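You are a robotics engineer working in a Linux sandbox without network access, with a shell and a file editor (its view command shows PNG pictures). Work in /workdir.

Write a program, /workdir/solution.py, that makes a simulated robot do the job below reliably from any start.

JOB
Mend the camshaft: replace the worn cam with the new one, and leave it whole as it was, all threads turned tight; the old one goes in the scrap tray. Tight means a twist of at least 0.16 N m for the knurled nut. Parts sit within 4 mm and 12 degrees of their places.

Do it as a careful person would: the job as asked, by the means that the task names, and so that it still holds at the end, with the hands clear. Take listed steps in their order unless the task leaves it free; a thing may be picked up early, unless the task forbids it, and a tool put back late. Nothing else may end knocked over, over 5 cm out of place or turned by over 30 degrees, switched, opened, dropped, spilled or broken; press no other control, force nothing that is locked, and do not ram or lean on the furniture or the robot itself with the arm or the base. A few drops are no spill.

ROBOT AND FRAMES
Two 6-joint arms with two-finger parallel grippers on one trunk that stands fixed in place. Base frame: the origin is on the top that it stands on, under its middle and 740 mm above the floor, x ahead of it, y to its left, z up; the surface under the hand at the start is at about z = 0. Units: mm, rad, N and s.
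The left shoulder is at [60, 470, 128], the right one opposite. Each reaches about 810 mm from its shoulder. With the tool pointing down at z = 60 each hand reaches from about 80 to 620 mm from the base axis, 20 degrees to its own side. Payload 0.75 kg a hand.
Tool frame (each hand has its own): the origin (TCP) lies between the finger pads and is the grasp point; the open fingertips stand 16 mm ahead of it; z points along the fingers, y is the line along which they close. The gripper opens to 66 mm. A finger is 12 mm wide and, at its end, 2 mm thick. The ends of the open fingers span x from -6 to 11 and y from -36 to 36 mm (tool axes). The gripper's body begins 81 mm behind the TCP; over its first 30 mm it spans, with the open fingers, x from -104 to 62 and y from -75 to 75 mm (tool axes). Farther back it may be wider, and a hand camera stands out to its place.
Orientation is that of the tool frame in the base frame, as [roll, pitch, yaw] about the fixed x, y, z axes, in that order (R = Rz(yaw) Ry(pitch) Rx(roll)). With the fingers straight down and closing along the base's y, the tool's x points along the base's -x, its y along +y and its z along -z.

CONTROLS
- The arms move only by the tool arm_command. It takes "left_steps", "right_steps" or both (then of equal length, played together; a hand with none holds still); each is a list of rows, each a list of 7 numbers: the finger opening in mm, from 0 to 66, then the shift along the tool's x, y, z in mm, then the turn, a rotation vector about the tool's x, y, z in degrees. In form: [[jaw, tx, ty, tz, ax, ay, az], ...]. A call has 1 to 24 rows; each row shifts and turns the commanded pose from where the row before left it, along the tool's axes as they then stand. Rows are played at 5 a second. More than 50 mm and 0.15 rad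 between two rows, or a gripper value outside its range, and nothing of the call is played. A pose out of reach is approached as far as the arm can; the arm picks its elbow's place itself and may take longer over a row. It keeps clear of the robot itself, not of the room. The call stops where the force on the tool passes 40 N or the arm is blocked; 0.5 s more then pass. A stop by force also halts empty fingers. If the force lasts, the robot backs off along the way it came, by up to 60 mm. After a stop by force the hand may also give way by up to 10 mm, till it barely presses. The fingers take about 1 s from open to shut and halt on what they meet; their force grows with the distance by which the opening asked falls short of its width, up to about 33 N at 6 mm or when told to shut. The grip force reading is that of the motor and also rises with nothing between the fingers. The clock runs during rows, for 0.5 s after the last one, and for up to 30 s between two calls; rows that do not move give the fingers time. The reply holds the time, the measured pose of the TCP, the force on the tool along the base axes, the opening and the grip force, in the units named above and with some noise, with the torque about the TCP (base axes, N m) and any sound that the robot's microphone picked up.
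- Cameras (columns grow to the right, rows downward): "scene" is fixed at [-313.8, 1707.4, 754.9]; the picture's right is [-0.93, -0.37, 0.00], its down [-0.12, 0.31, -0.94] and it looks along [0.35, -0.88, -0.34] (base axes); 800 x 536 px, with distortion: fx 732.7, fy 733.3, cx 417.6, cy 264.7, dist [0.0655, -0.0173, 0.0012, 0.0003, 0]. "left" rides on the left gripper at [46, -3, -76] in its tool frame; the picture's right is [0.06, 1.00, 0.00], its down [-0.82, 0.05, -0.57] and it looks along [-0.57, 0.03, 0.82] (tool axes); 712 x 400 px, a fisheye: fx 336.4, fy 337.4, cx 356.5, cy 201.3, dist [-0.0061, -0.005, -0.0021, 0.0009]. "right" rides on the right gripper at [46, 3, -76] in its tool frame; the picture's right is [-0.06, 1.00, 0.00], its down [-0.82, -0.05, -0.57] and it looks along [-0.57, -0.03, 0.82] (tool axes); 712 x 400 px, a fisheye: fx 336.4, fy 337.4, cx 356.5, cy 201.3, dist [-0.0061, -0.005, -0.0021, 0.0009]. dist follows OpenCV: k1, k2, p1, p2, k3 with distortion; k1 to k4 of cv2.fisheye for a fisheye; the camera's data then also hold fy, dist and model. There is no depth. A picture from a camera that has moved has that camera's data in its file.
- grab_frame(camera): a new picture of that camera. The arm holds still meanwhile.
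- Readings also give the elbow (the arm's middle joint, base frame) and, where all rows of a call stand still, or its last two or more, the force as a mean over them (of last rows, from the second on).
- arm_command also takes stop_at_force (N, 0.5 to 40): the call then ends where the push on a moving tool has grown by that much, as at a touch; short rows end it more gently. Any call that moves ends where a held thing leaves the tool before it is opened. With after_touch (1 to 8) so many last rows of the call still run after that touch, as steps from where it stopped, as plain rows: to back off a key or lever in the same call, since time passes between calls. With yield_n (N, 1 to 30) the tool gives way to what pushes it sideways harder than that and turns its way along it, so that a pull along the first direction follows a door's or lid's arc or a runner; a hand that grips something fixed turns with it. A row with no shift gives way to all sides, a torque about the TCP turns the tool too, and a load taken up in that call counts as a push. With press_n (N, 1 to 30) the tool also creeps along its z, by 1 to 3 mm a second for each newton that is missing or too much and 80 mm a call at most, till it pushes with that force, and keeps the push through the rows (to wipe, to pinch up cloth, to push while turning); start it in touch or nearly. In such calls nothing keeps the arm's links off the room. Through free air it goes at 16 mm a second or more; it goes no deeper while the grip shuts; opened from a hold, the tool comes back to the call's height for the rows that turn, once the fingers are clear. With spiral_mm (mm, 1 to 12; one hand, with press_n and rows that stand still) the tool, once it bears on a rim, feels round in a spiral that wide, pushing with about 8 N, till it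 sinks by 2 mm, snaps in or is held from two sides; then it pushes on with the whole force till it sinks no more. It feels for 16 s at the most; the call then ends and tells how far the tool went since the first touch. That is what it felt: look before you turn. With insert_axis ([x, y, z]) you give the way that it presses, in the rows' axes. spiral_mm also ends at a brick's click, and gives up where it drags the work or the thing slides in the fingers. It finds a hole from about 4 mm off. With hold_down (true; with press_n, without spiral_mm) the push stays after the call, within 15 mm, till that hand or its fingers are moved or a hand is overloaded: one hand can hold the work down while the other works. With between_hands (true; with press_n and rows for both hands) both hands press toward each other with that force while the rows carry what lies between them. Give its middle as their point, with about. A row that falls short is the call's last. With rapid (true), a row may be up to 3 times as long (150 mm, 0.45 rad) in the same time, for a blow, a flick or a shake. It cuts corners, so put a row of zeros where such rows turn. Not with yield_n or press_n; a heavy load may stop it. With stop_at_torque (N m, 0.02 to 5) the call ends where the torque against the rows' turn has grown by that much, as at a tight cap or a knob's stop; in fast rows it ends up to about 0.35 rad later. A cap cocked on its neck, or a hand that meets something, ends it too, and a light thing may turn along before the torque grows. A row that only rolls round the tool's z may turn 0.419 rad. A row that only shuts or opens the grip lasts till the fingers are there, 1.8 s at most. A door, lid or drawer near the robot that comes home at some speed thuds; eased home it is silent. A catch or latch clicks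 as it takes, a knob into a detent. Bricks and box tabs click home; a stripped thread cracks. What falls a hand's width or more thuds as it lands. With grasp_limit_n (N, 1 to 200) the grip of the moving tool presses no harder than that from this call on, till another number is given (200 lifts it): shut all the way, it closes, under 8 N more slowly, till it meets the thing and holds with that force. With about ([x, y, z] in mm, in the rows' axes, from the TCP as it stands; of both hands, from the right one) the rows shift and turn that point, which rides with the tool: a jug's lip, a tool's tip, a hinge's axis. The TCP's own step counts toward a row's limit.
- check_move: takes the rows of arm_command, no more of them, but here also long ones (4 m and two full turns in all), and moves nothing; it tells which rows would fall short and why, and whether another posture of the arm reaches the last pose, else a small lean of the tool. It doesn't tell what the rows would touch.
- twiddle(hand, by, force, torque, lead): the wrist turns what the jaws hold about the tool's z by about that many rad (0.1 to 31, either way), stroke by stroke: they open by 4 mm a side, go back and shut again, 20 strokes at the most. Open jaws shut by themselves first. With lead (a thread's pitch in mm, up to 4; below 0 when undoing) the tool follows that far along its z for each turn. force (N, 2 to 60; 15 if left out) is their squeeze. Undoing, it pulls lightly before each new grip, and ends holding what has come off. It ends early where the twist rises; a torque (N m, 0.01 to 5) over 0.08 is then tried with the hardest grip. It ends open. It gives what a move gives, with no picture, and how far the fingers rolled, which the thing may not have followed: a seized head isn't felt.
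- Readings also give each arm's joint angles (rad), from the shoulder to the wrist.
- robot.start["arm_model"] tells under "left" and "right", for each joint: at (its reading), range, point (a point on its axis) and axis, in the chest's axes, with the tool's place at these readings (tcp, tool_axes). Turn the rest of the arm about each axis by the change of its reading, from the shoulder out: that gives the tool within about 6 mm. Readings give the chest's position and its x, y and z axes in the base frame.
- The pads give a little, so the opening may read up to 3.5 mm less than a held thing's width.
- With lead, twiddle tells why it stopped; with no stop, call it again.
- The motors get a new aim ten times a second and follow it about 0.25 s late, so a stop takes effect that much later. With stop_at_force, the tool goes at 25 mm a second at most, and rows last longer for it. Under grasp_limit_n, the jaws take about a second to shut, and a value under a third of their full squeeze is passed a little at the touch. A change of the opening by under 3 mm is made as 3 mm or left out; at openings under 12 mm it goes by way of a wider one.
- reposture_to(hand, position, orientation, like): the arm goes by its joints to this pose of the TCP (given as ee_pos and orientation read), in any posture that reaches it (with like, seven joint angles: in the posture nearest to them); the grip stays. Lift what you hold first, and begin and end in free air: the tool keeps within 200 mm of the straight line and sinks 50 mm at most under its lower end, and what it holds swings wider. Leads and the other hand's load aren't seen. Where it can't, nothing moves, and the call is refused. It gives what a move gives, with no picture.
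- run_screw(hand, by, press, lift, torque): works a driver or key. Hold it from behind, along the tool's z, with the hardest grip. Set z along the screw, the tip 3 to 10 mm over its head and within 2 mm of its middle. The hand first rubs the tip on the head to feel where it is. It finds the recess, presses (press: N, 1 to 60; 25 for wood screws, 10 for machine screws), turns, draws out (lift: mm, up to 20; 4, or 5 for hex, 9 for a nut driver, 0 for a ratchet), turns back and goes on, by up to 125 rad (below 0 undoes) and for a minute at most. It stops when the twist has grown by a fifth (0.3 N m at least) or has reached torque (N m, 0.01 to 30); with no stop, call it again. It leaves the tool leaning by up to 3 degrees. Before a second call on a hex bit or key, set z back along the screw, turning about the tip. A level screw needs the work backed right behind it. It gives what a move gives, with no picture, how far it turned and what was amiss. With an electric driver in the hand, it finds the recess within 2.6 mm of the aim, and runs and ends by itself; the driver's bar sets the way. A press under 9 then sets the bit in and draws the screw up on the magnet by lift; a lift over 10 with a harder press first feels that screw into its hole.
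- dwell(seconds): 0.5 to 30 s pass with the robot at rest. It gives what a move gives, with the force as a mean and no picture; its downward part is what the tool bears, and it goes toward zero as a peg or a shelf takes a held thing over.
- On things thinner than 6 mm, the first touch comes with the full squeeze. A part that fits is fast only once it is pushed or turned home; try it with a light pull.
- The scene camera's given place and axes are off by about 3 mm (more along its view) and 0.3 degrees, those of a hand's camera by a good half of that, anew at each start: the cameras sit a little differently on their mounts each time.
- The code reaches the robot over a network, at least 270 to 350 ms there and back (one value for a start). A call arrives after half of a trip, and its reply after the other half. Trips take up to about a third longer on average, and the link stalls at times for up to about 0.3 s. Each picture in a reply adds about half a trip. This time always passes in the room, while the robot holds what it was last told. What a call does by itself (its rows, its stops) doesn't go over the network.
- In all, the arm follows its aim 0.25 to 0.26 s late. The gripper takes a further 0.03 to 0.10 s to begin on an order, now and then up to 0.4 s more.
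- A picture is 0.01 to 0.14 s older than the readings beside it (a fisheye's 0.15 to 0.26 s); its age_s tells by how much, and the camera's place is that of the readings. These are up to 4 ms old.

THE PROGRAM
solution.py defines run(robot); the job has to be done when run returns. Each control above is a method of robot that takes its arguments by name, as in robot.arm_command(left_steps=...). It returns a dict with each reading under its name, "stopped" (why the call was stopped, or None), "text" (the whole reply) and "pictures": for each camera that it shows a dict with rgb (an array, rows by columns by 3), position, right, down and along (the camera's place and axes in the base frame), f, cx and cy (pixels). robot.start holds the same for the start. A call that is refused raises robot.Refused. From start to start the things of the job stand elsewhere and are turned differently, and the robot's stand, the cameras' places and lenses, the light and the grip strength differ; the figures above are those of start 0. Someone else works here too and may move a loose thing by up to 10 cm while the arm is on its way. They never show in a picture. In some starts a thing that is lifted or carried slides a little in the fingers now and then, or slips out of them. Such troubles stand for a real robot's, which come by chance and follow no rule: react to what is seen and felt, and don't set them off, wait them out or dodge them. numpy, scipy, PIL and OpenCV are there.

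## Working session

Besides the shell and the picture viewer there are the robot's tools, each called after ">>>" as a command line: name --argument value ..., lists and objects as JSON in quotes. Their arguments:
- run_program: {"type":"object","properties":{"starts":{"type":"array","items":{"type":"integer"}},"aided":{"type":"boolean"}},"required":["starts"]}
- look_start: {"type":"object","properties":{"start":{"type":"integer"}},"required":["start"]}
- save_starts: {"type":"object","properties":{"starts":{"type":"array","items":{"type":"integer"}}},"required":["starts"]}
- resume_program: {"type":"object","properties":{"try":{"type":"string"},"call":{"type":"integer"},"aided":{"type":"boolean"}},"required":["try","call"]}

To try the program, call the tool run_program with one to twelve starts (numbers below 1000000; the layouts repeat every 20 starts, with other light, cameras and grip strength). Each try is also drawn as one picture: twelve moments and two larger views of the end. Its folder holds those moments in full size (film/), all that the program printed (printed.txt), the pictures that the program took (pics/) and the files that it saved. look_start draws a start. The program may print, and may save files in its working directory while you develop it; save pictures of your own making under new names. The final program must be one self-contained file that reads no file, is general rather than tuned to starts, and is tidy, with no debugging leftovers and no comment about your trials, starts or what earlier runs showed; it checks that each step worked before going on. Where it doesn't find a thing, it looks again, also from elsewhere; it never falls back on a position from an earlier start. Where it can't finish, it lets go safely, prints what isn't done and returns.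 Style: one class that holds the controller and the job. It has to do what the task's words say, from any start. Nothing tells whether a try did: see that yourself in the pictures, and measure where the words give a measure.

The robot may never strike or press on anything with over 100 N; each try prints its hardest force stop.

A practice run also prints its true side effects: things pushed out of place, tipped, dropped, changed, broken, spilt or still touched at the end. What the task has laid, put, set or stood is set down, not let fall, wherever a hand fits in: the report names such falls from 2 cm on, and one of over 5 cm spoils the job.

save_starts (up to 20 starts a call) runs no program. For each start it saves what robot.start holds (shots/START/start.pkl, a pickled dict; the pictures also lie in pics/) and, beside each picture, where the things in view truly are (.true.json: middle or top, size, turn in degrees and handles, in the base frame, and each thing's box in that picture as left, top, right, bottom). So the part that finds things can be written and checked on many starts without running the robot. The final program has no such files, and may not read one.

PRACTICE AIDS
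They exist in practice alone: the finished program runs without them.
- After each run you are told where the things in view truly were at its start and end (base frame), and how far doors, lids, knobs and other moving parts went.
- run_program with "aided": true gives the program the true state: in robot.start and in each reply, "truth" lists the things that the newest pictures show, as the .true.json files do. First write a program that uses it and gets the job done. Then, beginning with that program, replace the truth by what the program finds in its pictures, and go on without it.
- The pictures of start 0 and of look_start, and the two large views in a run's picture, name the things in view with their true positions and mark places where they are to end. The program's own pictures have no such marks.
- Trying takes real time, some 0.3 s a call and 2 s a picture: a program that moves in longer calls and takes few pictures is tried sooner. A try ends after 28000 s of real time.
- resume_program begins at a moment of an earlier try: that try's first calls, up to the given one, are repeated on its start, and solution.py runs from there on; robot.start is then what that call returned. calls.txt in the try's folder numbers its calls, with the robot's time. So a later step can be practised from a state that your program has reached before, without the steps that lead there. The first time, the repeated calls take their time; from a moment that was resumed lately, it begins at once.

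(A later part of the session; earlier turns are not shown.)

```bash
cd /workdir; cat p5_ctrl.py p6_see.py
```

```text
# ---------------------------------------------------------------- the job

# Where a hand looks over the table from and where it waits: x, y (to the hand's own side) and z in the base frame.
LOOKOUTS = ((120, 330, 320), (260, 250, 320), (180, 120, 310), (380, 170, 310), (20, 200, 310))
REST = (260, 470, 330)
# The map of the table: the size of a cell, and how far it reaches from the shaft.
CELL, MAP_REACH = 5.0, 600.0
TALL = 270.0
# A part's underside is free of the shaft at this height.
ABOVE_STUD = 190.0
# How far the wrist turns the nut with one grip.
STROKE = 5.6
# The twist at which the nut has come down on the stack, and the twist to tighten it to (N m).
SNUG, TIGHT = 0.14, 0.32


class Stuck(Exception):
    """The job cannot go on."""


class Dropped(Exception):
    """A part has left the fingers."""


class CamshaftRepair:
    def __init__(self, robot):
        self.robot = robot
        self.left, self.right = self.describe("left", 1), self.describe("right", -1)
        self.take_in(robot.start)
        self.housing, self.tray = make_housing(), make_tray()
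        self.nut = make_nut()
        self.nut.place = upright(0, 0, NUT_SEAT)
        self.upper_parts = [make_cam("yellow cam", "golden", 143, dial=60), make_spacer("upper spacer", 133),
                            make_cam("green cam", "green", 122.4, dial=300), make_spacer("lower spacer", 112.2)]
        self.worn, self.new = (make_cam(name, "red", 101.4, dial=120) for name in ("worn cam", "new cam"))
        self.new.place = None
        self.stand = Record(kind="stand", radius=42, boxes=STAND, place=None)
        self.things = [self.housing, self.stand, self.tray, self.nut, *self.upper_parts, self.worn, self.new]
        self.table = Record(place=np.eye(4), bare=None, room=None)
        self.busy = None

    # ------------------------------------------------------------ moving

    def describe(self, hand, side):
        start = self.robot.start
        model = start["arm_model"][hand]
        chest = rigid(start["chest position"])
        limits = np.array(model["range"])
        real = limits[:, 1] > limits[:, 0]
        axes, points = np.array(model["axis"])[real], carry(chest, model["point"])[real]
        limits = limits[real] + [0.08, -0.08]
        limits[2, 0] = 0.4
        picture = start["pictures"][hand]
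        camera = framed(picture["position"], [picture["right"], picture["down"], picture["along"]])
        return Record(
            hand=hand, side=side, real=real, limits=limits, rest=np.array(model["at"])[real], points=points,
            shoulder=points[1], axes=axes / np.linalg.norm(axes, axis=1)[:, None],
            tool=chest @ framed(model["tcp"], model["tool_axes"]), mount=invert(self.read_pose(start, hand)) @ camera,
            prior=np.zeros(len(SPREAD)), prior_covariance=np.diag(SPREAD ** 2), sightings=[],
            errors=np.zeros(len(SPREAD)), covariance=np.diag(SPREAD ** 2),
            sag=SAG.copy(), friction=FRICTION.copy(), aim=None, jaw=OPEN, load=None, grip=None)

    @staticmethod
    def read_pose(reply, hand):
        return rigid(reply[hand + "_ee_pos"], Rotation.from_euler("xyz", reply[hand + "_orientation"]).as_rotvec())

    def take_in(self, reply):
        self.reply = reply
        for arm in (self.left, self.right):
            rough = np.array(reply[arm.hand + "_joint angles"])[arm.real]
            fine = inverse(arm, self.read_pose(reply, arm.hand), rough)
            arm.joints = rough if fine is None else fine
            arm.width = reply[arm.hand + "_width"]

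    @staticmethod
    def where(arm):
        return tool_pose(arm, arm.joints)

    def pressing(self, arm):
        return np.linalg.norm(self.reply[arm.hand + "_contact_force"]) > 15

    def anchor(self, arm):
        """Make the commanded pose, from which all rows count, a known one. Where that is refused, the hand first rises."""
        for _ in range(5):
            arm.aim = forward(arm, arm.joints + arm.sag * burden(arm, arm.joints))
            like = np.zeros(len(arm.real))
            like[arm.real] = arm.joints
            try:
                return self.take_in(self.robot.reposture_to(
                    hand=arm.hand, position=arm.aim[:3, 3].tolist(),
                    orientation=Rotation.from_matrix(arm.aim[:3, :3]).as_euler("xyz").tolist(), like=like.tolist()))
            except self.robot.Refused:
                self.play(arm, [np.r_[20 * UP @ arm.aim[:3, :3], 0, 0, 0]])
        raise Stuck(f"the {arm.hand} arm is hemmed in")

    def play(self, arm, steps, **options):
        rows = [[float(arm.jaw), *map(float, step[:3]), *map(float, np.degrees(step[3:]))] for step in steps]
        self.take_in(self.robot.arm_command(**{arm.hand + "_steps": rows}, **options))
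        for step in steps:
            arm.aim = stepped(arm.aim, step)

    def command(self, arm, steps, **options):
        """Play steps (shift and rotation vector in the tool's axes). Tells whether they ran to their end."""
        for first in range(0, len(steps), 24):
            self.play(arm, steps[first:first + 24], **options)
            cut_short = self.reply["stopped"] or any("out of reach" in key for key in self.reply)
            if cut_short or "press_n" in options:
                self.anchor(arm)
            if arm.load and arm.width < 2 * arm.load.radius - 12:
                arm.load.place, arm.load = levelled(self.where(arm) @ arm.grip), None
                raise Dropped
            if cut_short:
                return False
        return True

    def follow(self, arm, path):
        """Run through joint readings, aiming beyond each by the joints' sag and friction.

        What a hand misses by in free air corrects the figures for these.
        """
        steps, start, aim = [], arm.joints, arm.aim
        joints, slip = start, np.zeros(6)
        for after in path:
            slip = np.clip(slip + (after - joints) / REVERSAL, -1, 1)
            goal = forward(arm, after + (arm.sag + arm.friction * slip) * burden(arm, after))
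            for parts in range(int(max(np.linalg.norm(between(aim, goal).reshape(2, 3), axis=1) / [48, 0.145])) + 1, 0, -1):
                steps.append(between(aim, goal) / parts)
                aim = stepped(aim, steps[-1])
            joints = after
        done = self.command(arm, steps)
        if done and not self.pressing(arm):
            miss = np.clip(joints - arm.joints, -0.015, 0.015) * (abs(joints - start) > 0.015)
            arm.sag += 0.15 * miss
            arm.friction = np.clip(arm.friction + 0.15 * miss * slip, FRICTION / 2, FRICTION * 2)
        return done

    def swing(self, arm, joints):
        """Go by the joints to these readings."""
        trace = [forward(arm, q) for q in np.linspace(arm.joints, joints, 7)]
        size = sum(np.linalg.norm(between(*pair).reshape(2, 3), axis=1) for pair in zip(trace, trace[1:]))
        return self.follow(arm, [arm.joints + part * (joints - arm.joints) for part in eased(max(size / [42, 0.135]))])

    def slide(self, arm, goal, speed=60.0):
        """Go along a straight line to a true pose nearby; the speed is in mm/s. A hand that ends up pressing eases off."""
        here = self.where(arm)
        way = between(here, goal)
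        path = [arm.joints]
        for part in eased(max(np.linalg.norm(way.reshape(2, 3), axis=1) / [speed / 5, 0.1])):
            path.append(joints_for(arm, here @ rigid(way[:3] * part, way[3:] * part), path[-1] + arm.errors[ZEROS]))
            if path[-1] is None:
                raise Stuck("a place is out of the arm's reach")
        done = self.follow(arm, path[1:])
        if self.pressing(arm):
            self.follow(arm, [arm.joints])
        return done

    def set_jaw(self, arm, opening):
        arm.jaw = min(opening, OPEN)
        self.command(arm, [np.zeros(6)])

    def cells_at(self, points):
        return (carry(invert(self.table.place), points)[..., :2] + MAP_REACH) / CELL

    @staticmethod
    def floor_at(place):
        """The height of what a part at this place rests on."""
        return max(high[2] * (gap_to_box(place[:3, 3] * [1, 1, 0] + low[2] * UP, (low, high)) == 0) for low, high in (FLANGE, BODY))

    def gaps(self, points, but=None):
        """How far points lie from everything on the table but a part and what that rests on."""
        floor = self.floor_at(but.place) if but else 0
        gaps = [np.hypot(sample(self.table.room, self.cells_at(points)[..., ::-1]), np.maximum(points[..., 2] - TALL, 0))]
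        for thing in self.things:
            if thing.place is not None and thing is not but and not (on_shaft(thing) and thing is not self.housing):
                local = carry(invert(thing.place), points)
                # The flange is so low that a finger which comes down on it can still grip.
                gaps += [np.maximum(gap_to_box(local, box), 2 * (box is FLANGE))
                         for box in thing.boxes if thing is not self.housing or box[1][2] > floor]
        return np.min(gaps, axis=0)

    def clearance(self, poses, width=OPEN, but=None):
        """For each pose of a hand, its least gap."""
        poses = np.reshape(poses, (-1, 4, 4))
        return self.gaps(hand_points(width) @ poses[:, :3, :3].transpose(0, 2, 1) + poses[:, None, :3, 3], but).min(1)

    def route(self, arm, goal):
        """Joint readings along a swing to above the goal, no higher and no less direct than it takes to clear everything."""
        here, best = self.where(arm), (-np.inf, None)
        for inward, height in itertools.product((0, 0.2, 0.4), (0, 70, 120, 170, 215, 250, 300, 330)):
            stops = [reaching(arm, raised(pose, max(height - pose[2, 3], 0))) for pose in (here, goal)]
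            if height <= here[2, 3] + 5:
                stops[0] = arm.joints
            if inward and stops[0] is not None and stops[1] is not None:
                middle = tool_pose(arm, np.mean(stops, axis=0))
                stops.insert(1, reaching(arm, upright(*(-inward * outward(arm, middle[:3, 3]))) @ middle))
            if any(stop is None for stop in stops):
                continue
            path = np.array([tool_pose(arm, joints) for leg in zip(stops, stops[1:]) for joints in np.linspace(*leg, 25)])
            gap = min(self.clearance(path).min(), path[:, 2, 3].min() - TIP - 15)
            if gap > best[0] + 3:
                best = gap, stops
            if gap > 14:
                break
        if best[1] is None:
            raise Stuck("a place is out of the arm's reach")
        return best[1]

    def travel(self, arm, goal):
        """Take a hand to a pose in free air, with the other hand out of its way."""
        if self.busy not in (None, arm):
            self.retire(self.busy)
        self.busy = arm
        for _ in range(3):
            start, *stops = self.route(arm, goal)
            bottom = reaching(arm, goal)
            if ((start is arm.joints or self.slide(arm, tool_pose(arm, start), 150)) and all(self.swing(arm, stop) for stop in stops)
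                    and (np.allclose(stops[-1], bottom) or self.slide(arm, tool_pose(arm, bottom), 150))):
                return
        raise Stuck(f"something is in the way of the {arm.hand} arm")

    @staticmethod
    def station(arm, place, yaw):
        """The true pose of a hand at one of its lookouts or at rest."""
        return base_pose(arm) @ pointing_down(np.multiply(place, (1, arm.side, 1)), yaw * arm.side)

    def retire(self, arm):
        self.travel(arm, self.station(arm, REST, -0.5))
        self.busy = None
    # ------------------------------------------------------------ seeing

    def look(self, arm):
        picture = self.robot.grab_frame(camera=arm.hand)["pictures"][arm.hand]
        tool = invert(mount_pose(arm, arm.errors))
        view = make_view(picture, tool, arm.width)
        given = framed(picture["position"], [picture["right"], picture["down"], picture["along"]])
        joints = inverse(arm, given @ invert(arm.mount), arm.joints)
        view.arm, view.joints = arm, arm.joints if joints is None else joints
        if arm.load:
            if arm.grip[2, 2] < -0.97:
                self.sight_load(view)
            cover(view, carry(tool @ arm.grip, [arm.load.rim, arm.load.rim + arm.load.height * UP]), 5)
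        return view

    @staticmethod
    def world_in(view):
        return invert(camera_pose(view.arm, view.joints))

    @staticmethod
    def sight_fingers(view):
        """Learn from the open fingers how the camera sits on the hand."""
        fit = fit_edges(unmasked(view), finger_outline, *expect(view.arm), reaches=(14, 8, 4, 2))
        if fit.share > 0.7:
            calibrate(view.arm, fit)

    def sight_housing(self, view):
        """Learn from the housing where the hand truly is. Tells whether it was seen; past a held part, a little of it will do."""
        fit = fit_thing(view, self.housing, *expect(view.arm, view.joints))
        seen = fit.sure or view.arm.load is not None and fit.share > 0.5 and fit.good > 30
        if seen:
            calibrate(view.arm, fit, view.joints)
        return seen

    def discover_housing(self, views, yaw):
        """Search views for the housing, with nothing known but perhaps its yaw. Tells whether two of them agree on it."""
        arm, finds = views[0].arm, []
        before = arm.sightings, arm.errors.copy(), arm.covariance
        for view in views:
            for _, guess in guesses(view, self.world_in(view) @ base_pose(arm), self.housing, upright(280, 0), 280, 3):
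                for turn in heading(guess) + np.array([0, 0.7, -0.7]) if yaw is None else [yaw]:
                    assume_housing(arm, *guess[:2, 3], turn)
                    fit = fit_thing(view, self.housing, *expect(arm, view.joints))
                    finds.append((fit.good * fit.sure, view, arm.errors[HOUSING].copy()))
        _, clearest, assumed = max(finds, key=lambda find: find[0])
        assume_housing(arm, *assumed)
        if sum(self.sight_housing(view) for view in sorted(views, key=lambda view: view is not clearest)) > 1:
            return True
        arm.sightings, arm.errors, arm.covariance = before
        return False

    def sight_load(self, view):
        """Learn how the held part sits in the fingers."""
        arm = view.arm
        mount = mount_pose(arm, arm.errors)
        square = OVERTURNED @ levelled(OVERTURNED @ arm.grip)
        spread = spread_about(square, [3, 1.5, 2.5, 0.01, 0.04, 0.1])
        starts = [np.r_[square[0, :3] * shift, 0, 0, 0] for shift in (0, -3, 3, -6, 6)]
        fit = fit_thing(unmasked(view), arm.load, invert(mount) @ square, spread, starts)
        if fit.share > 0.45:
            arm.grip = mount @ fit.pose

    def taken(self, place, thing):
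        """Whether another thing of the same kind is known to be at this place."""
        return any(other is not thing and other.kind == thing.kind and other.place is not None
                   and np.linalg.norm((place - other.place)[:3, 3]) < 15 for other in self.things)

    def sight(self, views, thing, near, extent):
        """Search views for a loose thing within so far of a place, and note where it is. Tells whether it was seen."""
        fits = []
        for view in views:
            world = self.world_in(view)
            likely = [guess for score, guess in guesses(view, world, thing, levelled(near), extent) if score > 0.35]
            for guess in likely + [levelled(near)]:
                fit = fit_thing(view, thing, world @ guess, np.diag([4, 4, 3, 0.01, 0.01, 0.15]) ** 2, [np.zeros(6)])
                fit.place = levelled(invert(world) @ fit.pose)
                if fit.sure and not self.taken(fit.place, thing):
                    fits.append(fit)
        if fits:
            thing.place = max(fits, key=lambda fit: fit.good * fit.share).place
        return bool(fits)

    def sight_anywhere(self, views, thing):
        return self.sight(views, thing, base_pose(self.left) @ upright(220, 0), 420)

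    def make_out(self, views, part, spots):
        """Note at which of these spots a part lies, and in which way. Tells whether it was seen."""
        worlds = [self.world_in(view) for view in views]
        fits = [fit_lie(views, worlds, part, lie, spot) for spot in spots for lie in (part.lies if part.tumbled else part.lies[:1])]
        fits = [fit for fit in fits
                if fit.sure and not self.taken(fit.place, part) and self.gaps(middle(part, fit.place)[None], part)[0] > 0]
        if fits:
            best = max(fits, key=lambda fit: fit.score)
            part.place, part.lie = best.place, best.lie
        return bool(fits)

    def sight_tumbled(self, view, part, near, extent):
        """Search a view for a part that may lie in any way, on the table or on top of the housing."""
        world, spots = self.world_in(view), []
        for middle, reach in ((near, extent), (upright(10, 0, DIAL_HEIGHT), 75)):
            spots += [guess[:3, 3] for score, guess in guesses(view, world, part, middle, reach, 3)
                      if score > 0.15 and abs(self.floor_at(guess) - middle[2, 3]) < 10]
        return self.make_out([view], part, spots)

    def can_look_from(self, arm, pose):
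        return reaching(arm, pose, 0.3) is not None and self.clearance(pose)[0] > 10

    def examine(self, arm, part):
        """Look at a part closely from two sides. Tells whether it is there."""
        spot, views = upright(*middle(part, part.place)[:2], self.floor_at(part.place)), []
        for turn in (0, 1.2, -1.2, 2.2, -2.2, 0.6, -0.6):
            for height in (100, 170, 235):
                pose = self.viewpoint(spot, bearing(arm, spot[:3, 3]) + turn, 45, spot[2, 3] + height)
                if (len(views) < 2 and self.can_look_from(arm, pose)
                        and unhidden((pose @ arm.mount)[:3, 3], carry(spot, ring(10, 10, 6)), self.housing.boxes).all()):
                    self.travel(arm, pose)
                    views.append(self.look(arm))
                    break
        seen = bool(views) and self.make_out(views, part, [spot[:3, 3]])
        part.tumbled &= not (seen and face_up(part.place))
        return seen

    @staticmethod
    def viewpoint(place, yaw, back, height, aside=0.0):
        """A pose from which the hand's camera looks down on a place."""
        return pointing_down((*place[:2, 3], height), yaw) @ rigid((back, aside, 0))

    def survey(self, arm, yaw=None):
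        """Find the housing with this hand and look at it from several sides. Gives the views that were taken."""
        views = []
        for lookout in LOOKOUTS:
            self.swing(arm, reaching(arm, self.station(arm, lookout, -np.pi / 2)))
            if not views:
                self.sight_fingers(self.look(arm))
            views.append(self.look(arm))
            if len(views) > 2 and self.discover_housing(views, yaw):
                break
        else:
            raise Stuck("the camshaft unit was not found")
        for turn, back in ((0, 40), (1.5, 40), (-1.5, 40)) if arm is self.left else ((0.5, 150), (-0.5, 150)):
            joints = reaching(arm, self.viewpoint(np.eye(4), bearing(arm, np.zeros(3)) + turn, back, 290))
            if joints is not None and self.swing(arm, joints):
                views.append(self.look(arm))
                self.sight_housing(views[-1])
        return views

    def map_table(self, views):
        """Note how far each spot lies from anything but bare table, and from anything large ahead of the robot, which may be tall."""
        line = np.arange(-MAP_REACH, MAP_REACH + 1, CELL)
        cells = np.stack([*np.meshgrid(line, line, indexing="ij"), np.zeros((len(line),) * 2)], -1)
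        bare = np.zeros(cells.shape[:2], bool)
        for view in views:
            world = self.world_in(view)
            steep = np.linalg.norm(cells - invert(world)[:3, 3], axis=2) < 2.2 * invert(world)[2, 3]
            bare |= steep & (sample(view.shades["table"] * view.clear, project(view, carry(world, cells))) > 0.6)
        bare = ndimage.binary_closing(ndimage.binary_opening(bare))
        self.stand.place = base_pose(self.left)
        unknown = ~bare & (carry(invert(self.stand.place), cells)[..., 0] > 0)
        known = [(self.housing, FLANGE), (self.tray, TRAY), (self.new, self.new.boxes[0]), *((self.stand, box) for box in STAND)]
        for thing, box in known:
            if thing.place is not None:
                unknown &= gap_to_box(carry(invert(thing.place), cells), box) > 15
        large = ndimage.distance_transform_edt(unknown) >= 7
        self.table.bare = ndimage.distance_transform_edt(bare) * CELL
        self.table.room = np.maximum(ndimage.distance_transform_edt(~large) - 7, 0).astype(np.float32) * CELL

    def shift_frame(self, old_errors):
        """The frame has moved with the housing: give all that has stayed behind its place in the new frame."""
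        shift = levelled(self.where(self.left) @ invert(tool_pose(self.left, self.left.joints, old_errors)))
        for thing in (*self.things, self.table):
            if thing is self.table or thing.place is not None and not on_shaft(thing):
                thing.place = shift @ thing.place
        x, y, yaw = self.right.errors[HOUSING]
        housing = upright(x, y, 0, yaw) @ invert(shift)
        assume_housing(self.right, *housing[:2, 3], heading(housing))

    def get_bearings(self):
        views = []
        for arm in (self.right, self.left):
            self.anchor(arm)
            self.swing(arm, reaching(arm, self.station(arm, REST, -0.5)))
        views += self.survey(self.right)
        self.swing(self.right, reaching(self.right, self.station(self.right, REST, -0.5)))
        views += self.survey(self.left, self.right.errors[HOUSING][2])
        self.busy = self.left
        missing = [thing for thing in (self.tray, self.new) if not self.sight_anywhere(views, thing)]
        self.map_table(views)
        for thing in missing:
            self.search(thing)
            self.map_table(views)
```

```bash
cd /workdir; cat p7_hand.py p8_shaft.py
```

```text
    # ------------------------------------------------------------ loose parts

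    def search(self, thing):
        """Look for a loose thing round its last place, then all over the table."""
        arms, looks, last = [self.right, self.left], [], thing.place
        areas = [(base_pose(self.left) @ upright(220, 0), 420)]
        if last is not None:
            last = upright(*last[:2, 3])
            areas = [(last, 140)] + areas * (thing is not self.tray)
            arms.sort(key=lambda arm: np.linalg.norm(outward(arm, last[:3, 3])))
            # What a hand holds fills the middle of its picture.
            sides = [(10, 170), (10, -170)] if arms[0].load else [(70, 0)]
            looks = [(arms[0], self.viewpoint(last, bearing(arms[0], last[:3, 3]) + turn, back, 230, aside))
                     for turn in (0, 1, -1, 2, -2) for back, aside in sides]
        looks += [(arm, self.station(arm, lookout, yaw)) for yaw in (-1.2, -2.6) for arm in arms for lookout in LOOKOUTS]
        for arm, pose in looks:
            if self.can_look_from(arm, pose):
                self.travel(arm, pose)
                view = self.look(arm)
                for area in areas:
                    if thing is self.tray or not thing.tumbled:
                        if self.sight([view], thing, *area):
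                            return
                    elif self.sight_tumbled(view, thing, *area) and any(self.examine(hand, thing) for hand in arms):
                        return
        raise Stuck(f"the {thing.name} cannot be found")

    def find_again(self, arm, part):
        """Find out where a part has got to and how it lies now."""
        part.tumbled, arm.jaw = True, OPEN
        if not self.examine(arm, part):
            self.search(part)

    def best_grip(self, arm, part, grips, least_gap):
        """The grip that leaves the hand the most room where the part lies, or None if none can be had."""
        poses = part.place @ grips
        gaps = self.clearance(poses, opening_for(part), part)
        for index in np.argsort(wrist_turn(arm, poses) + 10 * poses[:, 2, 2] - np.minimum(gaps, 25)):
            if gaps[index] > least_gap and can_work_at(arm, poses[index]):
                return grips[index]
        return None

    def choose_spot(self, arm, taker=None, grip=None):
        """A free place for the held part; if a taker is named, one where that hand can get it by this grip."""
        part, uses = arm.load, [(arm, invert(arm.grip))] + ([(taker, grip)] if taker else [])
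        free = np.argwhere(self.table.bare[::3, ::3, None] > 45) * 3 * CELL - [MAP_REACH, MAP_REACH, 0]
        spots = carry(self.table.place, free)[:, :2]
        for hand, _ in uses:
            spots = spots[abs(np.linalg.norm(outward(hand, spots), axis=1) - 390) < 185]
        for thing in self.things:
            if thing.place is not None:
                spots = spots[np.linalg.norm(spots - thing.place[:2, 3], axis=1) > thing.radius + 60]
        remote = np.linalg.norm(spots + 0.4 * outward(self.left, np.zeros(3)), axis=1)
        nearest = np.argsort(remote)[:300]
        places = np.array([upright(*spot, 0, yaw) @ part.lie for spot in spots[nearest] for yaw in np.radians(np.arange(0, 360, 30))])
        if len(places):
            gaps = np.min([self.clearance(places @ grip) for _, grip in uses], axis=0)
            cost = 0.05 * remote[nearest].repeat(12) + sum(wrist_turn(hand, places @ grip) for hand, grip in uses)
            for index in np.argsort(cost - np.minimum(gaps, 30)):
                if gaps[index] > 8 and all(can_work_at(hand, places[index] @ grip) for hand, grip in uses):
                    return places[index]
        raise Stuck(f"there is no free place for the {part.name}")

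    def shut_on(self, arm, width):
        """Shut the fingers. Tells whether what they find is this wide."""
        self.set_jaw(arm, 0)
        return abs(arm.width + 1.6 - width) < 3

    def grasp(self, arm, part, grip):
        if not self.shut_on(arm, span(part, grip)):
            if arm.width > 4:
                self.set_jaw(arm, arm.width + 14)
            return False
        any_turn_will_do = grip[2, 2] < -0.99 and face_up(part.place) and not part.lobed
        arm.load, arm.grip, part.place = part, invert(part.grips[0] if any_turn_will_do else grip), None
        return True

    def release(self, arm):
        part, arm.load = arm.load, None
        part.place = settled(part.lie, self.where(arm) @ arm.grip)
        self.set_jaw(arm, arm.width + 14)

    def move_load(self, arm, place, height, speed=60.0):
        """Take the held part straight to a height over a place. Gives by how much it has stayed above that."""
        self.slide(arm, raised(place, height - place[2, 3]) @ invert(arm.grip), speed)
        return (self.where(arm) @ arm.grip)[2, 3] - height

    def pick(self, arm, part, grip):
        """Pick a part up if it still lies as it was seen last. Tells whether the hand has it."""
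        arm.jaw, planned = OPEN, part.place @ grip
        plain = planned[2, 2] < -0.99 and not part.tumbled
        if plain:
            self.travel(arm, raised(planned, 80) @ rigid((20, 0, 0)))
        if not (self.sight([self.look(arm)], part, part.place, 30) if plain else self.examine(arm, part)):
            self.find_again(arm, part)
            return False
        goal = part.place @ grip
        if (np.linalg.norm(between(planned, goal).reshape(2, 3), axis=1) > [10, 0.2]).any():
            return False
        if not plain:
            self.travel(arm, raised(goal, 70))
        arm.jaw = opening_for(part)
        self.slide(arm, raised(goal, part.height + 8), 120)
        self.slide(arm, goal, 50)
        held = self.where(arm)[2, 3] < goal[2, 3] + 5 and self.grasp(arm, part, grip)
        self.slide(arm, raised(goal, 40))
        if not held:
            self.find_again(arm, part)
        return held

    def lay(self, arm, place):
        """Lower the held part onto a place and let go. If it meets something on the way, it is lifted again."""
        fingertips = carry(place @ invert(arm.grip), FINGER[0])[:, 2].min()
        lowest = place[2, 3] + max(underside(arm.load, place) - fingertips, 0)
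        self.move_load(arm, place, lowest + 12, 120)
        rests = self.move_load(arm, place, lowest - 1, 40) < 7
        if rests:
            self.release(arm)
        self.slide(arm, raised(self.where(arm), 45), 100)
        return rests

    def set_down(self, arm, taker=None, grip=None):
        """Put the held part on a free spot of the table."""
        for _ in range(5):
            place = self.choose_spot(arm, taker, grip)
            self.travel(arm, raised(place, 100) @ invert(arm.grip))
            view, spot = self.look(arm), place @ invert(arm.load.lie)
            pixels = project(view, carry(self.world_in(view) @ spot, np.vstack([ring(r, 0) for r in (8, 20, 32, 40)])))
            covered = sample(((view.shades["table"] < 0.3) * view.clear).astype(np.float32), pixels).mean()
            if covered < 0.1 and self.lay(arm, place):
                return
            row, column = self.cells_at(spot[:3, 3]).astype(int)
            self.table.bare[max(row - 10, 0):row + 11, max(column - 10, 0):column + 11] = 0
        raise Stuck(f"the {arm.load.name} could not be set down")

    def choose_grip(self, arm, part, grips):
        """The hand and grip by which to pick a part up next, and whether that is more than a way to shift it."""
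        hands = (self.left, self.right)
        if face_up(part.place):
            options = [(arm, grips, True)]
        else:
            options = [(hand, tipping_grips(part, part.place), True) for hand in hands]
        options += [(hand, grips_on(part, part.place, tilts), False) for tilts in (TILTS[:1], TILTS[1:]) for hand in hands]
        for least_gap, (hand, choice, wanted) in itertools.product((5, 1.5), options):
            grip = self.best_grip(hand, part, choice, least_gap)
            if grip is not None:
                return hand, grip, wanted
        raise Stuck(f"neither hand can get at the {part.name}")

    def fetch(self, arm, part, grips):
        """Get a loose part into a hand by one of these grips. If it lies badly for that, it is shifted or tipped over first."""
        for _ in range(16):
            hand, grip, wanted = self.choose_grip(arm, part, grips)
            if not self.pick(hand, part, grip):
                continue
            if face_up(part.lie):
                if wanted:
                    return
                self.set_down(hand, arm, grips[0])
            elif wanted:
                part.lie = tipped(part, part.lie, grip)
                self.set_down(hand)
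                self.find_again(hand, part)
            else:
                self.set_down(hand, hand, tipping_grips(part, part.lie)[0])
        raise Stuck(f"the {part.name} could not be picked up")

    def put_in_tray(self, arm):
        for _ in range(4):
            self.search(self.tray)
            places = np.array([upright(*self.tray.place[:2, 3], TRAY_FLOOR, yaw) for yaw in np.radians(np.arange(0, 360, 10))])
            poses = places @ invert(arm.grip)
            order = np.argsort(wrist_turn(arm, poses) - self.clearance(poses, 2 * arm.load.radius + 12))
            index = next((index for index in order if can_work_at(arm, poses[index])), None)
            if index is None:
                raise Stuck("the scrap tray is out of reach")
            self.travel(arm, raised(poses[index], 70))
            if self.lay(arm, places[index]):
                return
        raise Stuck("the worn cam could not be put in the scrap tray")

    # ------------------------------------------------------------ the shaft

    def find_housing_again(self):
        """Search the table for the housing. A held part is in the camera's way, so it is set down and has to be fetched anew."""
        arm, held, old_errors = self.left, self.left.load, self.left.errors.copy()
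        if held:
            self.set_down(arm)
        arm.jaw = OPEN
        self.travel(arm, self.station(arm, LOOKOUTS[0], -np.pi / 2))
        loosen(arm, 1)
        self.survey(arm)
        self.shift_frame(old_errors)
        if held:
            raise Dropped

    def face_shaft(self, pose):
        """Take the left hand to a pose over the shaft and make sure of the housing's place from there. Gives the view."""
        arm = self.left
        for _ in range(2):
            for shift, leeway in (((0, 0, 0), 0.04), ((25, 0, -20), 0.2), ((40, 130, -60), 0.5), ((40, -130, -60), 0.5)):
                if not any(shift) or self.can_look_from(arm, pose @ rigid(shift)):
                    self.travel(arm, pose @ rigid(shift))
                    view, old_errors = self.look(arm), arm.errors.copy()
                    loosen(arm, leeway)
                    if self.sight_housing(view):
                        self.shift_frame(old_errors)
                        return view
            self.find_housing_again()
        raise Stuck("the camshaft unit cannot be made out")

    def reach_down_shaft(self, part):
        """Bring the open fingers round the topmost part. Gives the grip."""
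        arm, place = self.left, upright(0, 0, part.place[2, 3], heading(part.place))
        grip = shaft_grips(part, place)[0]
        arm.jaw, above = OPEN, raised(place @ grip, ABOVE_STUD - place[2, 3])
        self.face_shaft(raised(above, 10) @ rigid((25, 0, 0)))
        self.slide(arm, above)
        # Round a spacer the fingers open so little that they cannot get beside the cam under it.
        arm.jaw = min(2 * part.radius + (20 if part.lobed else 10), OPEN)
        self.slide(arm, raised(place @ grip, 14), 100)
        self.slide(arm, place @ grip, 40)
        return grip

    def leave_shaft(self):
        here = self.where(self.left)
        self.slide(self.left, raised(here, ABOVE_STUD + TIP - here[2, 3]), 100)

    def check_shaft(self, part):
        """Tell whether a part is on the shaft, and note how it sits. Where looking leaves doubt, the fingers feel for it."""
        self.left.jaw, seated = OPEN, upright(0, 0, part.seat[2, 3], heading(part.place))
        for yaw in (0, 0.6, -0.6):
            view = self.face_shaft(self.viewpoint(np.eye(4), yaw, 25, ABOVE_STUD + 20))
            for near in (seated, raised(seated, HEX_TOP - seated[2, 3])):
                if self.sight([view], part, near, 0) and on_shaft(part):
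                    return True
        part.place = seated
        there = self.grasp(self.left, part, self.reach_down_shaft(part))
        if there:
            self.release(self.left)
        self.leave_shaft()
        return there

    def take_off(self, part):
        arm = self.left
        if part is self.nut:
            return self.undo_nut()
        for _ in range(4):
            place = part.place
            if self.grasp(arm, part, self.reach_down_shaft(part)):
                if self.move_load(arm, upright(0, 0, 0, heading(place)), ABOVE_STUD, 50) > -10:
                    return
                self.release(arm)
            self.leave_shaft()
        raise Stuck(f"the {part.name} does not come off the shaft")

    def thread_on(self, place, rim):
        """Lower the held part past a rim, feeling for the hole if it meets that rim. Tells whether it got past."""
        def past():
            return (self.where(self.left) @ self.left.grip)[2, 3] < rim - 6

        if not past():
            self.move_load(self.left, place, rim - 10, 25)
        if not past():
            self.command(self.left, [np.zeros(6)] * 3, press_n=6, spiral_mm=5)
        return past()

    def put_on(self, part):
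        """Put the held part on the shaft: a cam or spacer on its seat, the nut on the start of its thread."""
        arm, seat = self.left, part.seat[2, 3]
        for twist in (0, 0, 0.06, -0.06, 0.12, -0.12):
            place = part.seat @ upright(0, 0, 0, twist)
            self.face_shaft(raised(place, ABOVE_STUD - 5 - seat) @ invert(arm.grip))
            self.move_load(arm, place, STUD_TOP + 4)
            seated = self.thread_on(place, STUD_TOP)
            if part is not self.nut:
                seated = seated and self.thread_on(place, HEX_TOP) and self.move_load(arm, place, seat - 1, 40) < 5
            if seated:
                self.release(arm)
                return self.leave_shaft()
            self.move_load(arm, place, ABOVE_STUD, 50)
        raise Stuck(f"the {part.name} does not go onto the shaft")

    # ------------------------------------------------------------ the nut

    def roll(self, reading, pace=0.41, sink=0.0, **options):
        """Turn the left hand, by so much a row, till the wrist has this reading: if shut, about the middle of its pads."""
        angle, pivot = reading - self.left.joints[5], 0 if self.left.jaw else PAD_MIDDLE
        rows = max(int(np.ceil(abs(angle) / pace)), 1)
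        turned = rigid((pivot, 0, sink / rows), (0, 0, -angle / rows)) @ rigid((-pivot, 0, 0))
        return self.command(self.left, [between(np.eye(4), turned)] * rows, **options)

    def regrip_nut(self, reading):
        """Let go of the nut, wind the wrist to this reading and grip the nut again."""
        arm, nut = self.left, self.nut
        for _ in range(3):
            self.set_jaw(arm, 2 * nut.radius + 14)
            self.roll(reading)
            here = self.where(arm)
            goal = upright(0, 0, nut.place[2, 3], heading(here) + np.pi) @ nut.grips[0]
            miss = between(here, goal)
            if np.hypot(*miss[:2]) > 1 or abs(miss[2]) > 1.5:
                self.slide(arm, goal, 20)
            if self.shut_on(arm, 2 * nut.radius):
                return
        raise Dropped

    def wind_nut(self, reading, **options):
        """Turn the gripped nut, and keep count of its height. Tells whether it turned freely all the way."""
        before = self.left.joints[5]
        free = self.roll(reading, **options)
        height = self.nut.place[2, 3] + PITCH * (self.left.joints[5] - before) / (2 * np.pi)
        self.nut.place = upright(0, 0, np.clip(height, NUT_SEAT, NUT_START))
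        return free

    def undo_nut(self):
        arm, nut = self.left, self.nut
        self.reach_down_shaft(nut)
        for _ in range(14):
            self.regrip_nut(-STROKE / 2)
            self.wind_nut(STROKE / 2)
            if nut.place[2, 3] >= NUT_START:
                here = self.where(arm)
                self.slide(arm, raised(here, 10), 30)
                if self.where(arm)[2, 3] > here[2, 3] + 4.5:
                    arm.load, arm.grip, nut.place = nut, invert(nut.grips[0]), None
                    self.slide(arm, raised(here, ABOVE_STUD - NUT_START))
                    return
                self.slide(arm, here, 30)
        raise Stuck("the nut does not come off")

    def pull_tight(self):
        """Turn the snug nut on in small steps. Tells whether the twist became enough."""
        arm = self.left
        for _ in range(10):
            if arm.joints[5] < -STROKE / 2:
                break
            self.roll(arm.joints[5] - 0.05)
            if self.reply["left_torque"][2] >= TIGHT:
                return True
        return False

    def do_up_nut(self):
        """Run the nut down its thread till it proves tight under two grips in a row. Tells whether it got all the way down."""
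        proofs = 0
        for _ in range(16):
            self.regrip_nut(STROKE / 2)
            pace = 0.14 if self.nut.place[2, 3] < NUT_SEAT + 2.6 else 0.41
            snug = proofs or not self.wind_nut(-STROKE / 2, pace=pace, sink=1.5, stop_at_torque=SNUG)
            proofs = proofs + 1 if snug and self.pull_tight() else 0
            if proofs == 2:
                self.set_jaw(self.left, OPEN)
                return self.nut.place[2, 3] < NUT_SEAT + 1.6
        raise Stuck("the nut does not become tight")
```

```bash
cd /workdir; cat p9_job.py; cat build.py harness.py trace.py
```

```text
    # ------------------------------------------------------------ the steps

    def locate(self, part):
        """Find a part that has left the fingers: on the shaft, or anywhere else."""
        left_at = part.place
        if np.hypot(*left_at[:2, 3]) > 30 or not self.check_shaft(part):
            part.place, part.tumbled = left_at, True
            self.search(part)

    def park(self, part):
        if on_shaft(part):
            self.take_off(part)
            self.set_down(self.left)

    def in_tray(self, part):
        return gap_to_box(carry(invert(self.tray.place), part.place[:3, 3] + UP), TRAY) == 0

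    def scrap(self, part):
        if on_shaft(part):
            self.take_off(part)
            self.set_down(self.left, self.right, part.grips[0])
        for _ in range(4):
            if self.in_tray(part):
                return
            self.fetch(self.right, part, part.grips)
            self.put_in_tray(self.right)
            self.search(self.tray)
        raise Stuck(f"the {part.name} does not stay in the scrap tray")

    def mount(self, part):
        for _ in range(4):
            if on_shaft(part):
                miss = between(part.seat, part.place)
                if abs(miss[2]) < 7 and (abs(miss[5]) < 0.4 or not part.lobed):
                    part.place = part.seat
                    return
                self.park(part)
            self.fetch(self.left, part, shaft_grips(part, part.seat))
            self.put_on(part)
            self.locate(part)
        raise Stuck(f"the {part.name} does not stay on its seat")

    def fasten(self, nut):
        for _ in range(3):
            self.mount(nut)
            self.reach_down_shaft(nut)
            if self.do_up_nut():
                return self.leave_shaft()
            self.leave_shaft()
            self.park(nut)
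        raise Stuck("the nut jams before it is down")

    def persist(self, step, part):
        """Do a step with a part; whenever the part slips out of the fingers, find it and take the step up again."""
        for _ in range(6):
            try:
                return step(part)
            except Dropped:
                self.set_jaw(self.busy, OPEN)
                self.locate(part)
        raise Stuck(f"the {part.name} keeps slipping out of the fingers")

    def let_go(self):
        """Leave whatever is held in a safe place, and take the hands away."""
        arm = self.busy
        if arm is None:
            return
        over_shaft = np.hypot(*self.where(arm)[:2, 3]) < 15 and self.where(arm)[2, 3] < STUD_TOP + TIP + 5
        if arm.load and not over_shaft:
            try:
                self.set_down(arm)
            except Dropped:
                pass
        arm.load = None
        self.set_jaw(arm, OPEN)
        if over_shaft:
            self.leave_shaft()
        self.retire(arm)

    def run(self):
        removals = [(self.park, part, "take off the") for part in (self.nut, *self.upper_parts)]
        mountings = [(self.mount, part, "fit the") for part in (self.new, *self.upper_parts[::-1])]
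        to_do = [*removals, (self.scrap, self.worn, "scrap the"), *mountings, (self.fasten, self.nut, "tighten the")]
        try:
            self.get_bearings()
            while to_do:
                self.persist(*to_do[0][:2])
                to_do.pop(0)
        except (Stuck, self.robot.Refused) as trouble:
            print(f"Stopped: {trouble}. Not done: " + ", ".join(f"{words} {part.name}" for _, part, words in to_do) + ".")
        try:
            self.let_go()
        except (Stuck, self.robot.Refused) as trouble:
            print(f"The hands could not be taken away: {trouble}.")


def run(robot):
    CamshaftRepair(robot).run()
import glob
out=''
for f in sorted(glob.glob('/workdir/p[0-9]_*.py')):
    t=open(f).read().strip('\n'); out+=('' if not out else '\n\n' if t.startswith(' ') else '\n\n\n')+t
open('/workdir/core.py','w').write(out+'\n')
import pickle, numpy as np, time
class Logged:
    """records every call and reply"""
    def __init__(s, robot):
        s.job=None; s.states={}; s.robot=robot; s.Refused=robot.Refused; s.start=robot.start; s.log=[('start',{},robot.start)]
    def snap(s):
        if s.job: s.states[len(s.log)-1]=snapshot(s.job)
    def __getattr__(s,name):
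        def call(**kw):
            s.snap(); r=getattr(s.robot,name)(**kw); s.log.append((name,kw,r)); return r
        return call
    def save(s):
        import cv2
        s.snap(); pickle.dump(s.states,open('states.pkl','wb'))
        out=[]
        for n,k,r in s.log:
            r=dict(r); r['pictures']={c:dict(p,rgb=cv2.imencode('.png',p['rgb'])[1]) for c,p in r.get('pictures',{}).items()}; out.append((n,k,r))
        pickle.dump(out,open('log.pkl','wb'))
def load(run):
    import cv2
    L=pickle.load(open(f'/workdir/runs/{run}/log.pkl','rb'))
    for n,k,r in L:
        for p in r.get('pictures',{}).values(): p['rgb']=cv2.imdecode(p['rgb'],1)
    return L

def main(robot,body):
    """runs body(logged robot); prints go to out.txt, only the last lines are shown"""
    import contextlib,traceback
    r=Logged(robot)
    with open('out.txt','w') as f, contextlib.redirect_stdout(f):
        try: body(r)
        except Exception: print(traceback.format_exc()[-900:])
    r.save(); L=open('out.txt').readlines(); print(''.join([l for l in L if 'DROPPED' in l or l.startswith(('Stopped','The hands'))]+(L[-3:] if any('Traceback' in l for l in L) else []))[-700:])
TAIL=3


KEEP=('prior','prior_covariance','errors','covariance','sightings','sag','friction','aim','jaw','grip','joints','width')
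def snapshot(j):
    import copy
    return dict(arms=[dict({k:copy.copy(getattr(a,k)) for k in KEEP},load=a.load and a.load.name) for a in (j.left,j.right)],
                places=[t.place for t in j.things],lies=[(getattr(t,'lie',None),getattr(t,'tumbled',None)) for t in j.things],busy=j.busy and j.busy.hand,table=copy.copy(j.table))
def restore(cls,robot,run,call):
    """a controller in the state that it had after this call of an earlier run"""
    now=robot.start; robot.start=first_start(run); j=cls(robot); robot.start=now
    s=pickle.load(open(f'/workdir/runs/{run}/states.pkl','rb'))[call]
    for a,d in zip((j.left,j.right),s['arms']):
        vars(a).update(d); a.load=next((t for t in j.things if getattr(t,'name',0)==d['load']),None) if d['load'] else None
    for t,p in zip(j.things,s['places']): t.place=p
    for t,(l,u) in zip(j.things,s.get('lies',[])):
        if l is not None: t.lie,t.tumbled=l,u
    j.busy=s['busy'] and getattr(j,s['busy']); j.table=s['table']
    if 'left_ee_pos' in now: j.take_in(now)
    else: j.reply=dict(time=0)
    return j

def first_start(run):
    import glob,os
    for d in sorted(glob.glob('/workdir/runs/*_'+run.split('_')[1]),reverse=True):
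        if os.path.basename(d)<=run and os.path.exists(d+'/log.pkl'):
            s=load(os.path.basename(d))[0][2]
            if s.get('time')==0: return s
# dev tracing: wraps the controller's methods and prints what they did
np.set_printoptions(precision=1,suppress=True,linewidth=200)
def fmt(b): return '%s%s'%(np.round(b[:3],1),np.round(np.degrees(b[3:]),1))
def short(v):
    if isinstance(v,Record): return getattr(v,'hand',None) or getattr(v,'name',None) or 'view'
    if isinstance(v,np.ndarray): return '(%.0f %.0f %.1f %.0f)'%(*v[:3,3],np.degrees(heading(v) if v[2,2]>0 else wrap(heading(v)+np.pi))) if v.shape==(4,4) else 'arr'
    if isinstance(v,list): return 'views'
    if isinstance(v,(float,np.floating)): return '%.1f'%v
    return str(v)[:30]
def trace(j,only=None,quiet=('where','take_in','read_pose','world_in','clearance','station','viewpoint','route','follow','command','swing','describe','best_grip','anchor','sight_anywhere','run','persist','shut_on','in_tray','wind_nut','cells_at','floor_at','gaps','can_look_from','pressing','play','taken','shift_frame')):
    depth=[0]; j.robot.job=j
    def wrapm(name,f):
        def g(*a,**k):
            n=len(j.robot.log) if hasattr(j.robot,'log') else j.robot.i
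            leaf=name in ('make_out','choose_grip','regrip_nut','thread_on','pull_tight','slide','set_jaw','roll','sight','sight_load','sight_housing','choose_spot','sight_fingers','look','move_load','grasp','release','travel')
            head='  '*depth[0]+name+' '+' '.join(map(short,a))
            if not leaf: print('#%d %.0fs'%(n,j.reply['time']),head)
            depth[0]+=1; hide=name in ('regrip_nut','travel','move_load','grasp','release'); depth.append(hide)
            try: r=f(*a,**k)
            except Dropped:
                if name in('slide','set_jaw','thread_on'): print('#%d DROPPED in'%n,name,short(j.where(j.busy)),j.reply.get('time'))
                raise
            finally: depth[0]-=1; depth.pop()
            if leaf and name!='look' and not any(depth[1:]):
                x=''
                if name in('slide','travel'): x=fmt(between(a[1],j.where(a[0])))
                if name=='move_load': x=fmt(between(raised(a[1],a[2]-a[1][2,3]),j.where(a[0])@a[0].grip))
                if name in('slide','move_load'): x+=' F%s'%np.round(j.reply[a[0].hand+'_contact_force']).astype(int)
                if name in('set_jaw','grasp'): x='w %.1f'%a[0].width
                if name in('roll','pull_tight','thread_on'): x='q6 %.2f T %s '%(j.left.joints[5],j.reply['left_torque'][2])+short(j.where(j.left))
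                if name=='sight_load': x=fmt(between(pointing_down((0,0,0),0),pointing_down((0,0,0),0)@a[0].arm.grip@np.diag([-1.,1,-1,1])))
                if name.startswith('sight') and FITS: x+=' fit %d %.2f %s'%(FITS[-1].good,FITS[-1].share,fmt(FITS[-1].step)); FITS.clear()
                if name=='make_out': x=' '.join('%d/%.2f/%.2f'%(f.score,f.share,f.colour) for f in LIES[-5:])+(' at %s axis %s'%(middle(a[1],a[1].place),a[1].place[:3,2]) if r else ''); LIES.clear()
                if name=='choose_grip': x='%s tilt %.0f %s'%(r[0].hand,np.degrees(np.arcsin((a[1].place@r[1])[2,0])),r[2]); r_=r
                if name=='sight' and r: x+=short(a[1].place)
                if j.reply.get('stopped'): x+=' STOP '+str(j.reply['stopped'])[:60]
                print('#%d'%n,head,'->','' if isinstance(r,tuple) else short(r),x)
            return r
        return g
    for name in dir(type(j)):
        if not name.startswith('_') and name not in quiet and (only is None or name in only): setattr(j,name,wrapm(name,getattr(j,name)))
FITS=[]; _fe=fit_thing
def fit_thing(*a,**k):
    f=_fe(*a,**k); FITS.append(f); FITS.sort(key=lambda f:(f.sure,f.good)); return f
LIES=[]; _fl=fit_lie
def fit_lie(*a,**k):
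    f=_fl(*a,**k); LIES.append(f); return f
```

```bash
cd /workdir; ls runs | tail -30; cat shove.py; for s in 3001 3005 3013; do echo == $s; awk '/put_in_tray/{f=1} f{print} /mount new cam/{exit}' runs/036_start$s/out.txt | head -40; done
```

```text
033_start38
033_start45
034_start146
034_start247
034_start27
034_start348
034_start39
034_start40
034_start449
034_start550
034_start651
034_start752
034_start853
034_start954
035_start1055
035_start1156
035_start1257
035_start1358
035_start1459
035_start1560
035_start1661
035_start1762
035_start1863
035_start1964
035_start2065
035_start39
036_start1459
036_start3001
036_start3005
036_start3013
# dev test: the program's beliefs are offset as if things had been moved
for f in ('core','harness','trace'): exec(open('/workdir/%s.py'%f).read())
def run(robot): main(robot,body)
def body(r):
    j=CamshaftRepair(r); trace(j)
    rng=np.random.default_rng(int(abs(r.start['left_ee_pos'][0])*1000+abs(r.start['right_ee_pos'][1])*10))
    def off(lo,hi):
        a=rng.uniform(0,6.3); return upright(*(rng.uniform(lo,hi)*np.array([np.cos(a),np.sin(a)])))
    done=set(); fetch=j.fetch; put_on=j.put_on; take_off=j.take_off; pit=j.put_in_tray
    def f(arm,part,grips):
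        if part.name not in done:
            done.add(part.name); old=part.place
            for _ in range(30):
                part.place=off(35,100)@old
                try:
                    if j.gaps(part.place[:3,3][None]+UP*5,part)[0]>25 and j.choose_grip(arm,part,grips): break
                except Stuck: pass
            else: part.place=old
            print('@@ offset',part.name,(part.place-old)[:2,3])
        return fetch(arm,part,grips)
    def housing():
        old=j.left.errors.copy(); d=off(40,70)[:2,3]; j.left.errors[HOUSING][:2]+=d; j.left.prior[HOUSING][:2]+=d; j.left.sightings=[]; j.shift_frame(old); print('@@ housing',d)
    def p(part):
        if part is j.upper_parts[2] and 'h' not in done: done.add('h'); housing()
        return put_on(part)
    def t(part):
        if part is j.upper_parts[1] and 'g' not in done: done.add('g'); housing()
        return take_off(part)
    def tr(arm):
        if 't' not in done: done.add('t'); j.tray.place=off(60,100)@j.tray.place
        return pit(arm)
    j.fetch,j.put_on,j.take_off,j.put_in_tray=f,p,t,tr
    j.run()
== 3001
#191 382s   put_in_tray right
#191 382s     search scrap tray
#191       travel right (-154 -291 230.0 59) -> None [-0.5 -0.6 -1.9][-0.3 -0.  -0.2]
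#194         sight_load view -> None [ 1.4 -0.  17.4][-0.5 -0.4 30.8] fit 56 0.69 [1.2 0.2 0.1][ 0.6 -0.3 -0.8]
#194       sight views scrap tray (-3 -369 0.0 0) 140 -> True  fit 57 0.85 [ 10.   -0.4 -25.9][-0.3  3.  -5.8](70 -366 -25.9 -12)
#194     travel right (71 -365 91.4 51) -> None [ 1.5  0.4 -1.6][ 0.1  0.  -0. ]
#195 391s     lay right (70 -366 4.0 20)
#195       move_load right (70 -366 4.0 20) 16.0 120 -> 0.8 [ 1.1 -0.8  0.8][-0.1 -0.2  0. ] F[0 1 3]
#196       move_load right (70 -366 4.0 20) 3.0 40 -> 1.2 [ 0.8 -0.   1.2][ 0.  -0.4 -0.1] F[-1  0  4]
#197       release right -> None 
#198       slide right (71 -365 65.9 51) 100 -> True [ 0.5 -0.  -0.1][ 0. -0.  0.] F[ 1  0 -4]
#199 398s   search scrap tray
#199     travel right (19 -414 230.0 43) -> None [ 1.1 -1.3  1.6][ 0.1 -0.   0.3]
#201     sight views scrap tray (70 -366 0.0 0) 140 -> True  fit 82 0.95 [-17.1   6.3  -2. ][ 0.7  0.9 -4. ](66 -352 -2.0 80)
#201 400s mount new cam
== 3005
#207 413s   put_in_tray right
#207 413s     search scrap tray
#207       travel right (33 -132 230.0 32) -> None [-2.1  0.8 -0.5][-0.1 -0.4  0. ]
#211         sight_load view -> None [ 4.4 -0.  22. ][-0.2 -0.   0.6] fit 49 0.62 [-1.9 -0.  -4.5][ 0.2 -0.  -0.6]
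#211       sight views scrap tray (133 -270 0.0 0) 140 -> True  fit 60 0.73 [ 10.5  -7.  -34.2][ 0.1  1.9 -3. ](126 -235 -34.2 -33)
#211     travel right (128 -231 96.0 61) -> None [ 0.7 -1.  -0.5][ 0.2 -0.4 -0.1]
#212 424s     lay right (126 -235 4.0 60)
#212       move_load right (126 -235 4.0 60) 16.0 120 -> 1.9 [ 0.4 -0.1  1.9][-0.3 -0.4 -0.2] F[1 1 3]
#213       move_load right (126 -235 4.0 60) 3.0 40 -> 1.5 [-0.  -0.   1.5][-0.1  0.1 -0.1] F[0 1 3]
#214       release right -> None 
#215       slide right (128 -231 71.2 61) 100 -> True [1.3 0.5 0.2][-0.1  0.2  0.1] F[ 0  0 -5]
#216 430s   search scrap tray
#216     travel right (71 -277 230.0 37) -> None [ 2.  -0.1 -0.7][-0.   0.  -0.1]
#218     sight views scrap tray (126 -235 0.0 0) 140 -> True  fit 81 1.00 [-36.4  -6.1   0.3][-1.4  1.9 10.3](127 -214 0.3 58)
#218 432s mount new cam
== 3013
#218 417s   put_in_tray right
#218 417s     search scrap tray
#218       travel right (-301 -158 230.0 62) -> None [-0.7  0.6 -0.8][-0.3 -0.2 -0.2]
#222         sight_load view -> None [ 3.   0.  16.9][-0.3 -0.5 29.5] fit 58 0.71 [-0.3 -0.5  0.6][ 0.4 -0.4  0.5]
#222       sight views scrap tray (-146 -229 0.0 0) 140 -> False  fit 40 0.73 [-9.6 12.  -3.6][ 0.1  0.  -0.8]
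#222       travel right (-1 -318 230.0 62) -> None [-0.6 -0.9 -1. ][-0.  -0.   0.1]
#224         sight_load view -> None [ 2.9  0.  16.9][-0.2 -0.4 29.5] fit 51 0.62 [ 0.1  0.  -0. ][ 0.3 -0.3 -0. ]
#224       sight views scrap tray (-146 -229 0.0 0) 140 -> True  fit 62 0.69 [-19.   -0.2 -24.8][ -0.4  -3.5 -13.1](-197 -169 -24.8 -37)
#224     travel right (-196 -166 90.8 79) -> None [ 0.8  0.1 -0.1][0.1 0.  0.1]
#225 431s     lay right (-197 -169 4.0 50)
#225       move_load right (-197 -169 4.0 50) 16.0 120 -> 0.1 [ 0.4 -0.8  0.1][ 0.2 -0.2 -0. ] F[1 1 3]
#226       move_load right (-197 -169 4.0 50) 3.0 40 -> 0.6 [ 1.4 -1.2  0.6][ 0.1  0.2 -0. ] F[1 0 5]
#227       release right -> None 
#228       slide right (-195 -166 64.7 79) 100 -> True [1.4 0.1 1.7][-0.1  0.3 -0.1] F[ 0  0 -5]
#229 438s   search scrap tray
#229     travel right (-216 -237 230.0 74) -> None [ 0.5  0.3 -0.2][-0.  -0.   0.3]
#231     sight views scrap tray (-197 -169 0.0 0) 140 -> True  fit 88 0.98 [ 3.4  6.6 -2.8][ 0.8  1.2 -2.3](-185 -164 -2.8 52)
#231 440s mount new cam
```

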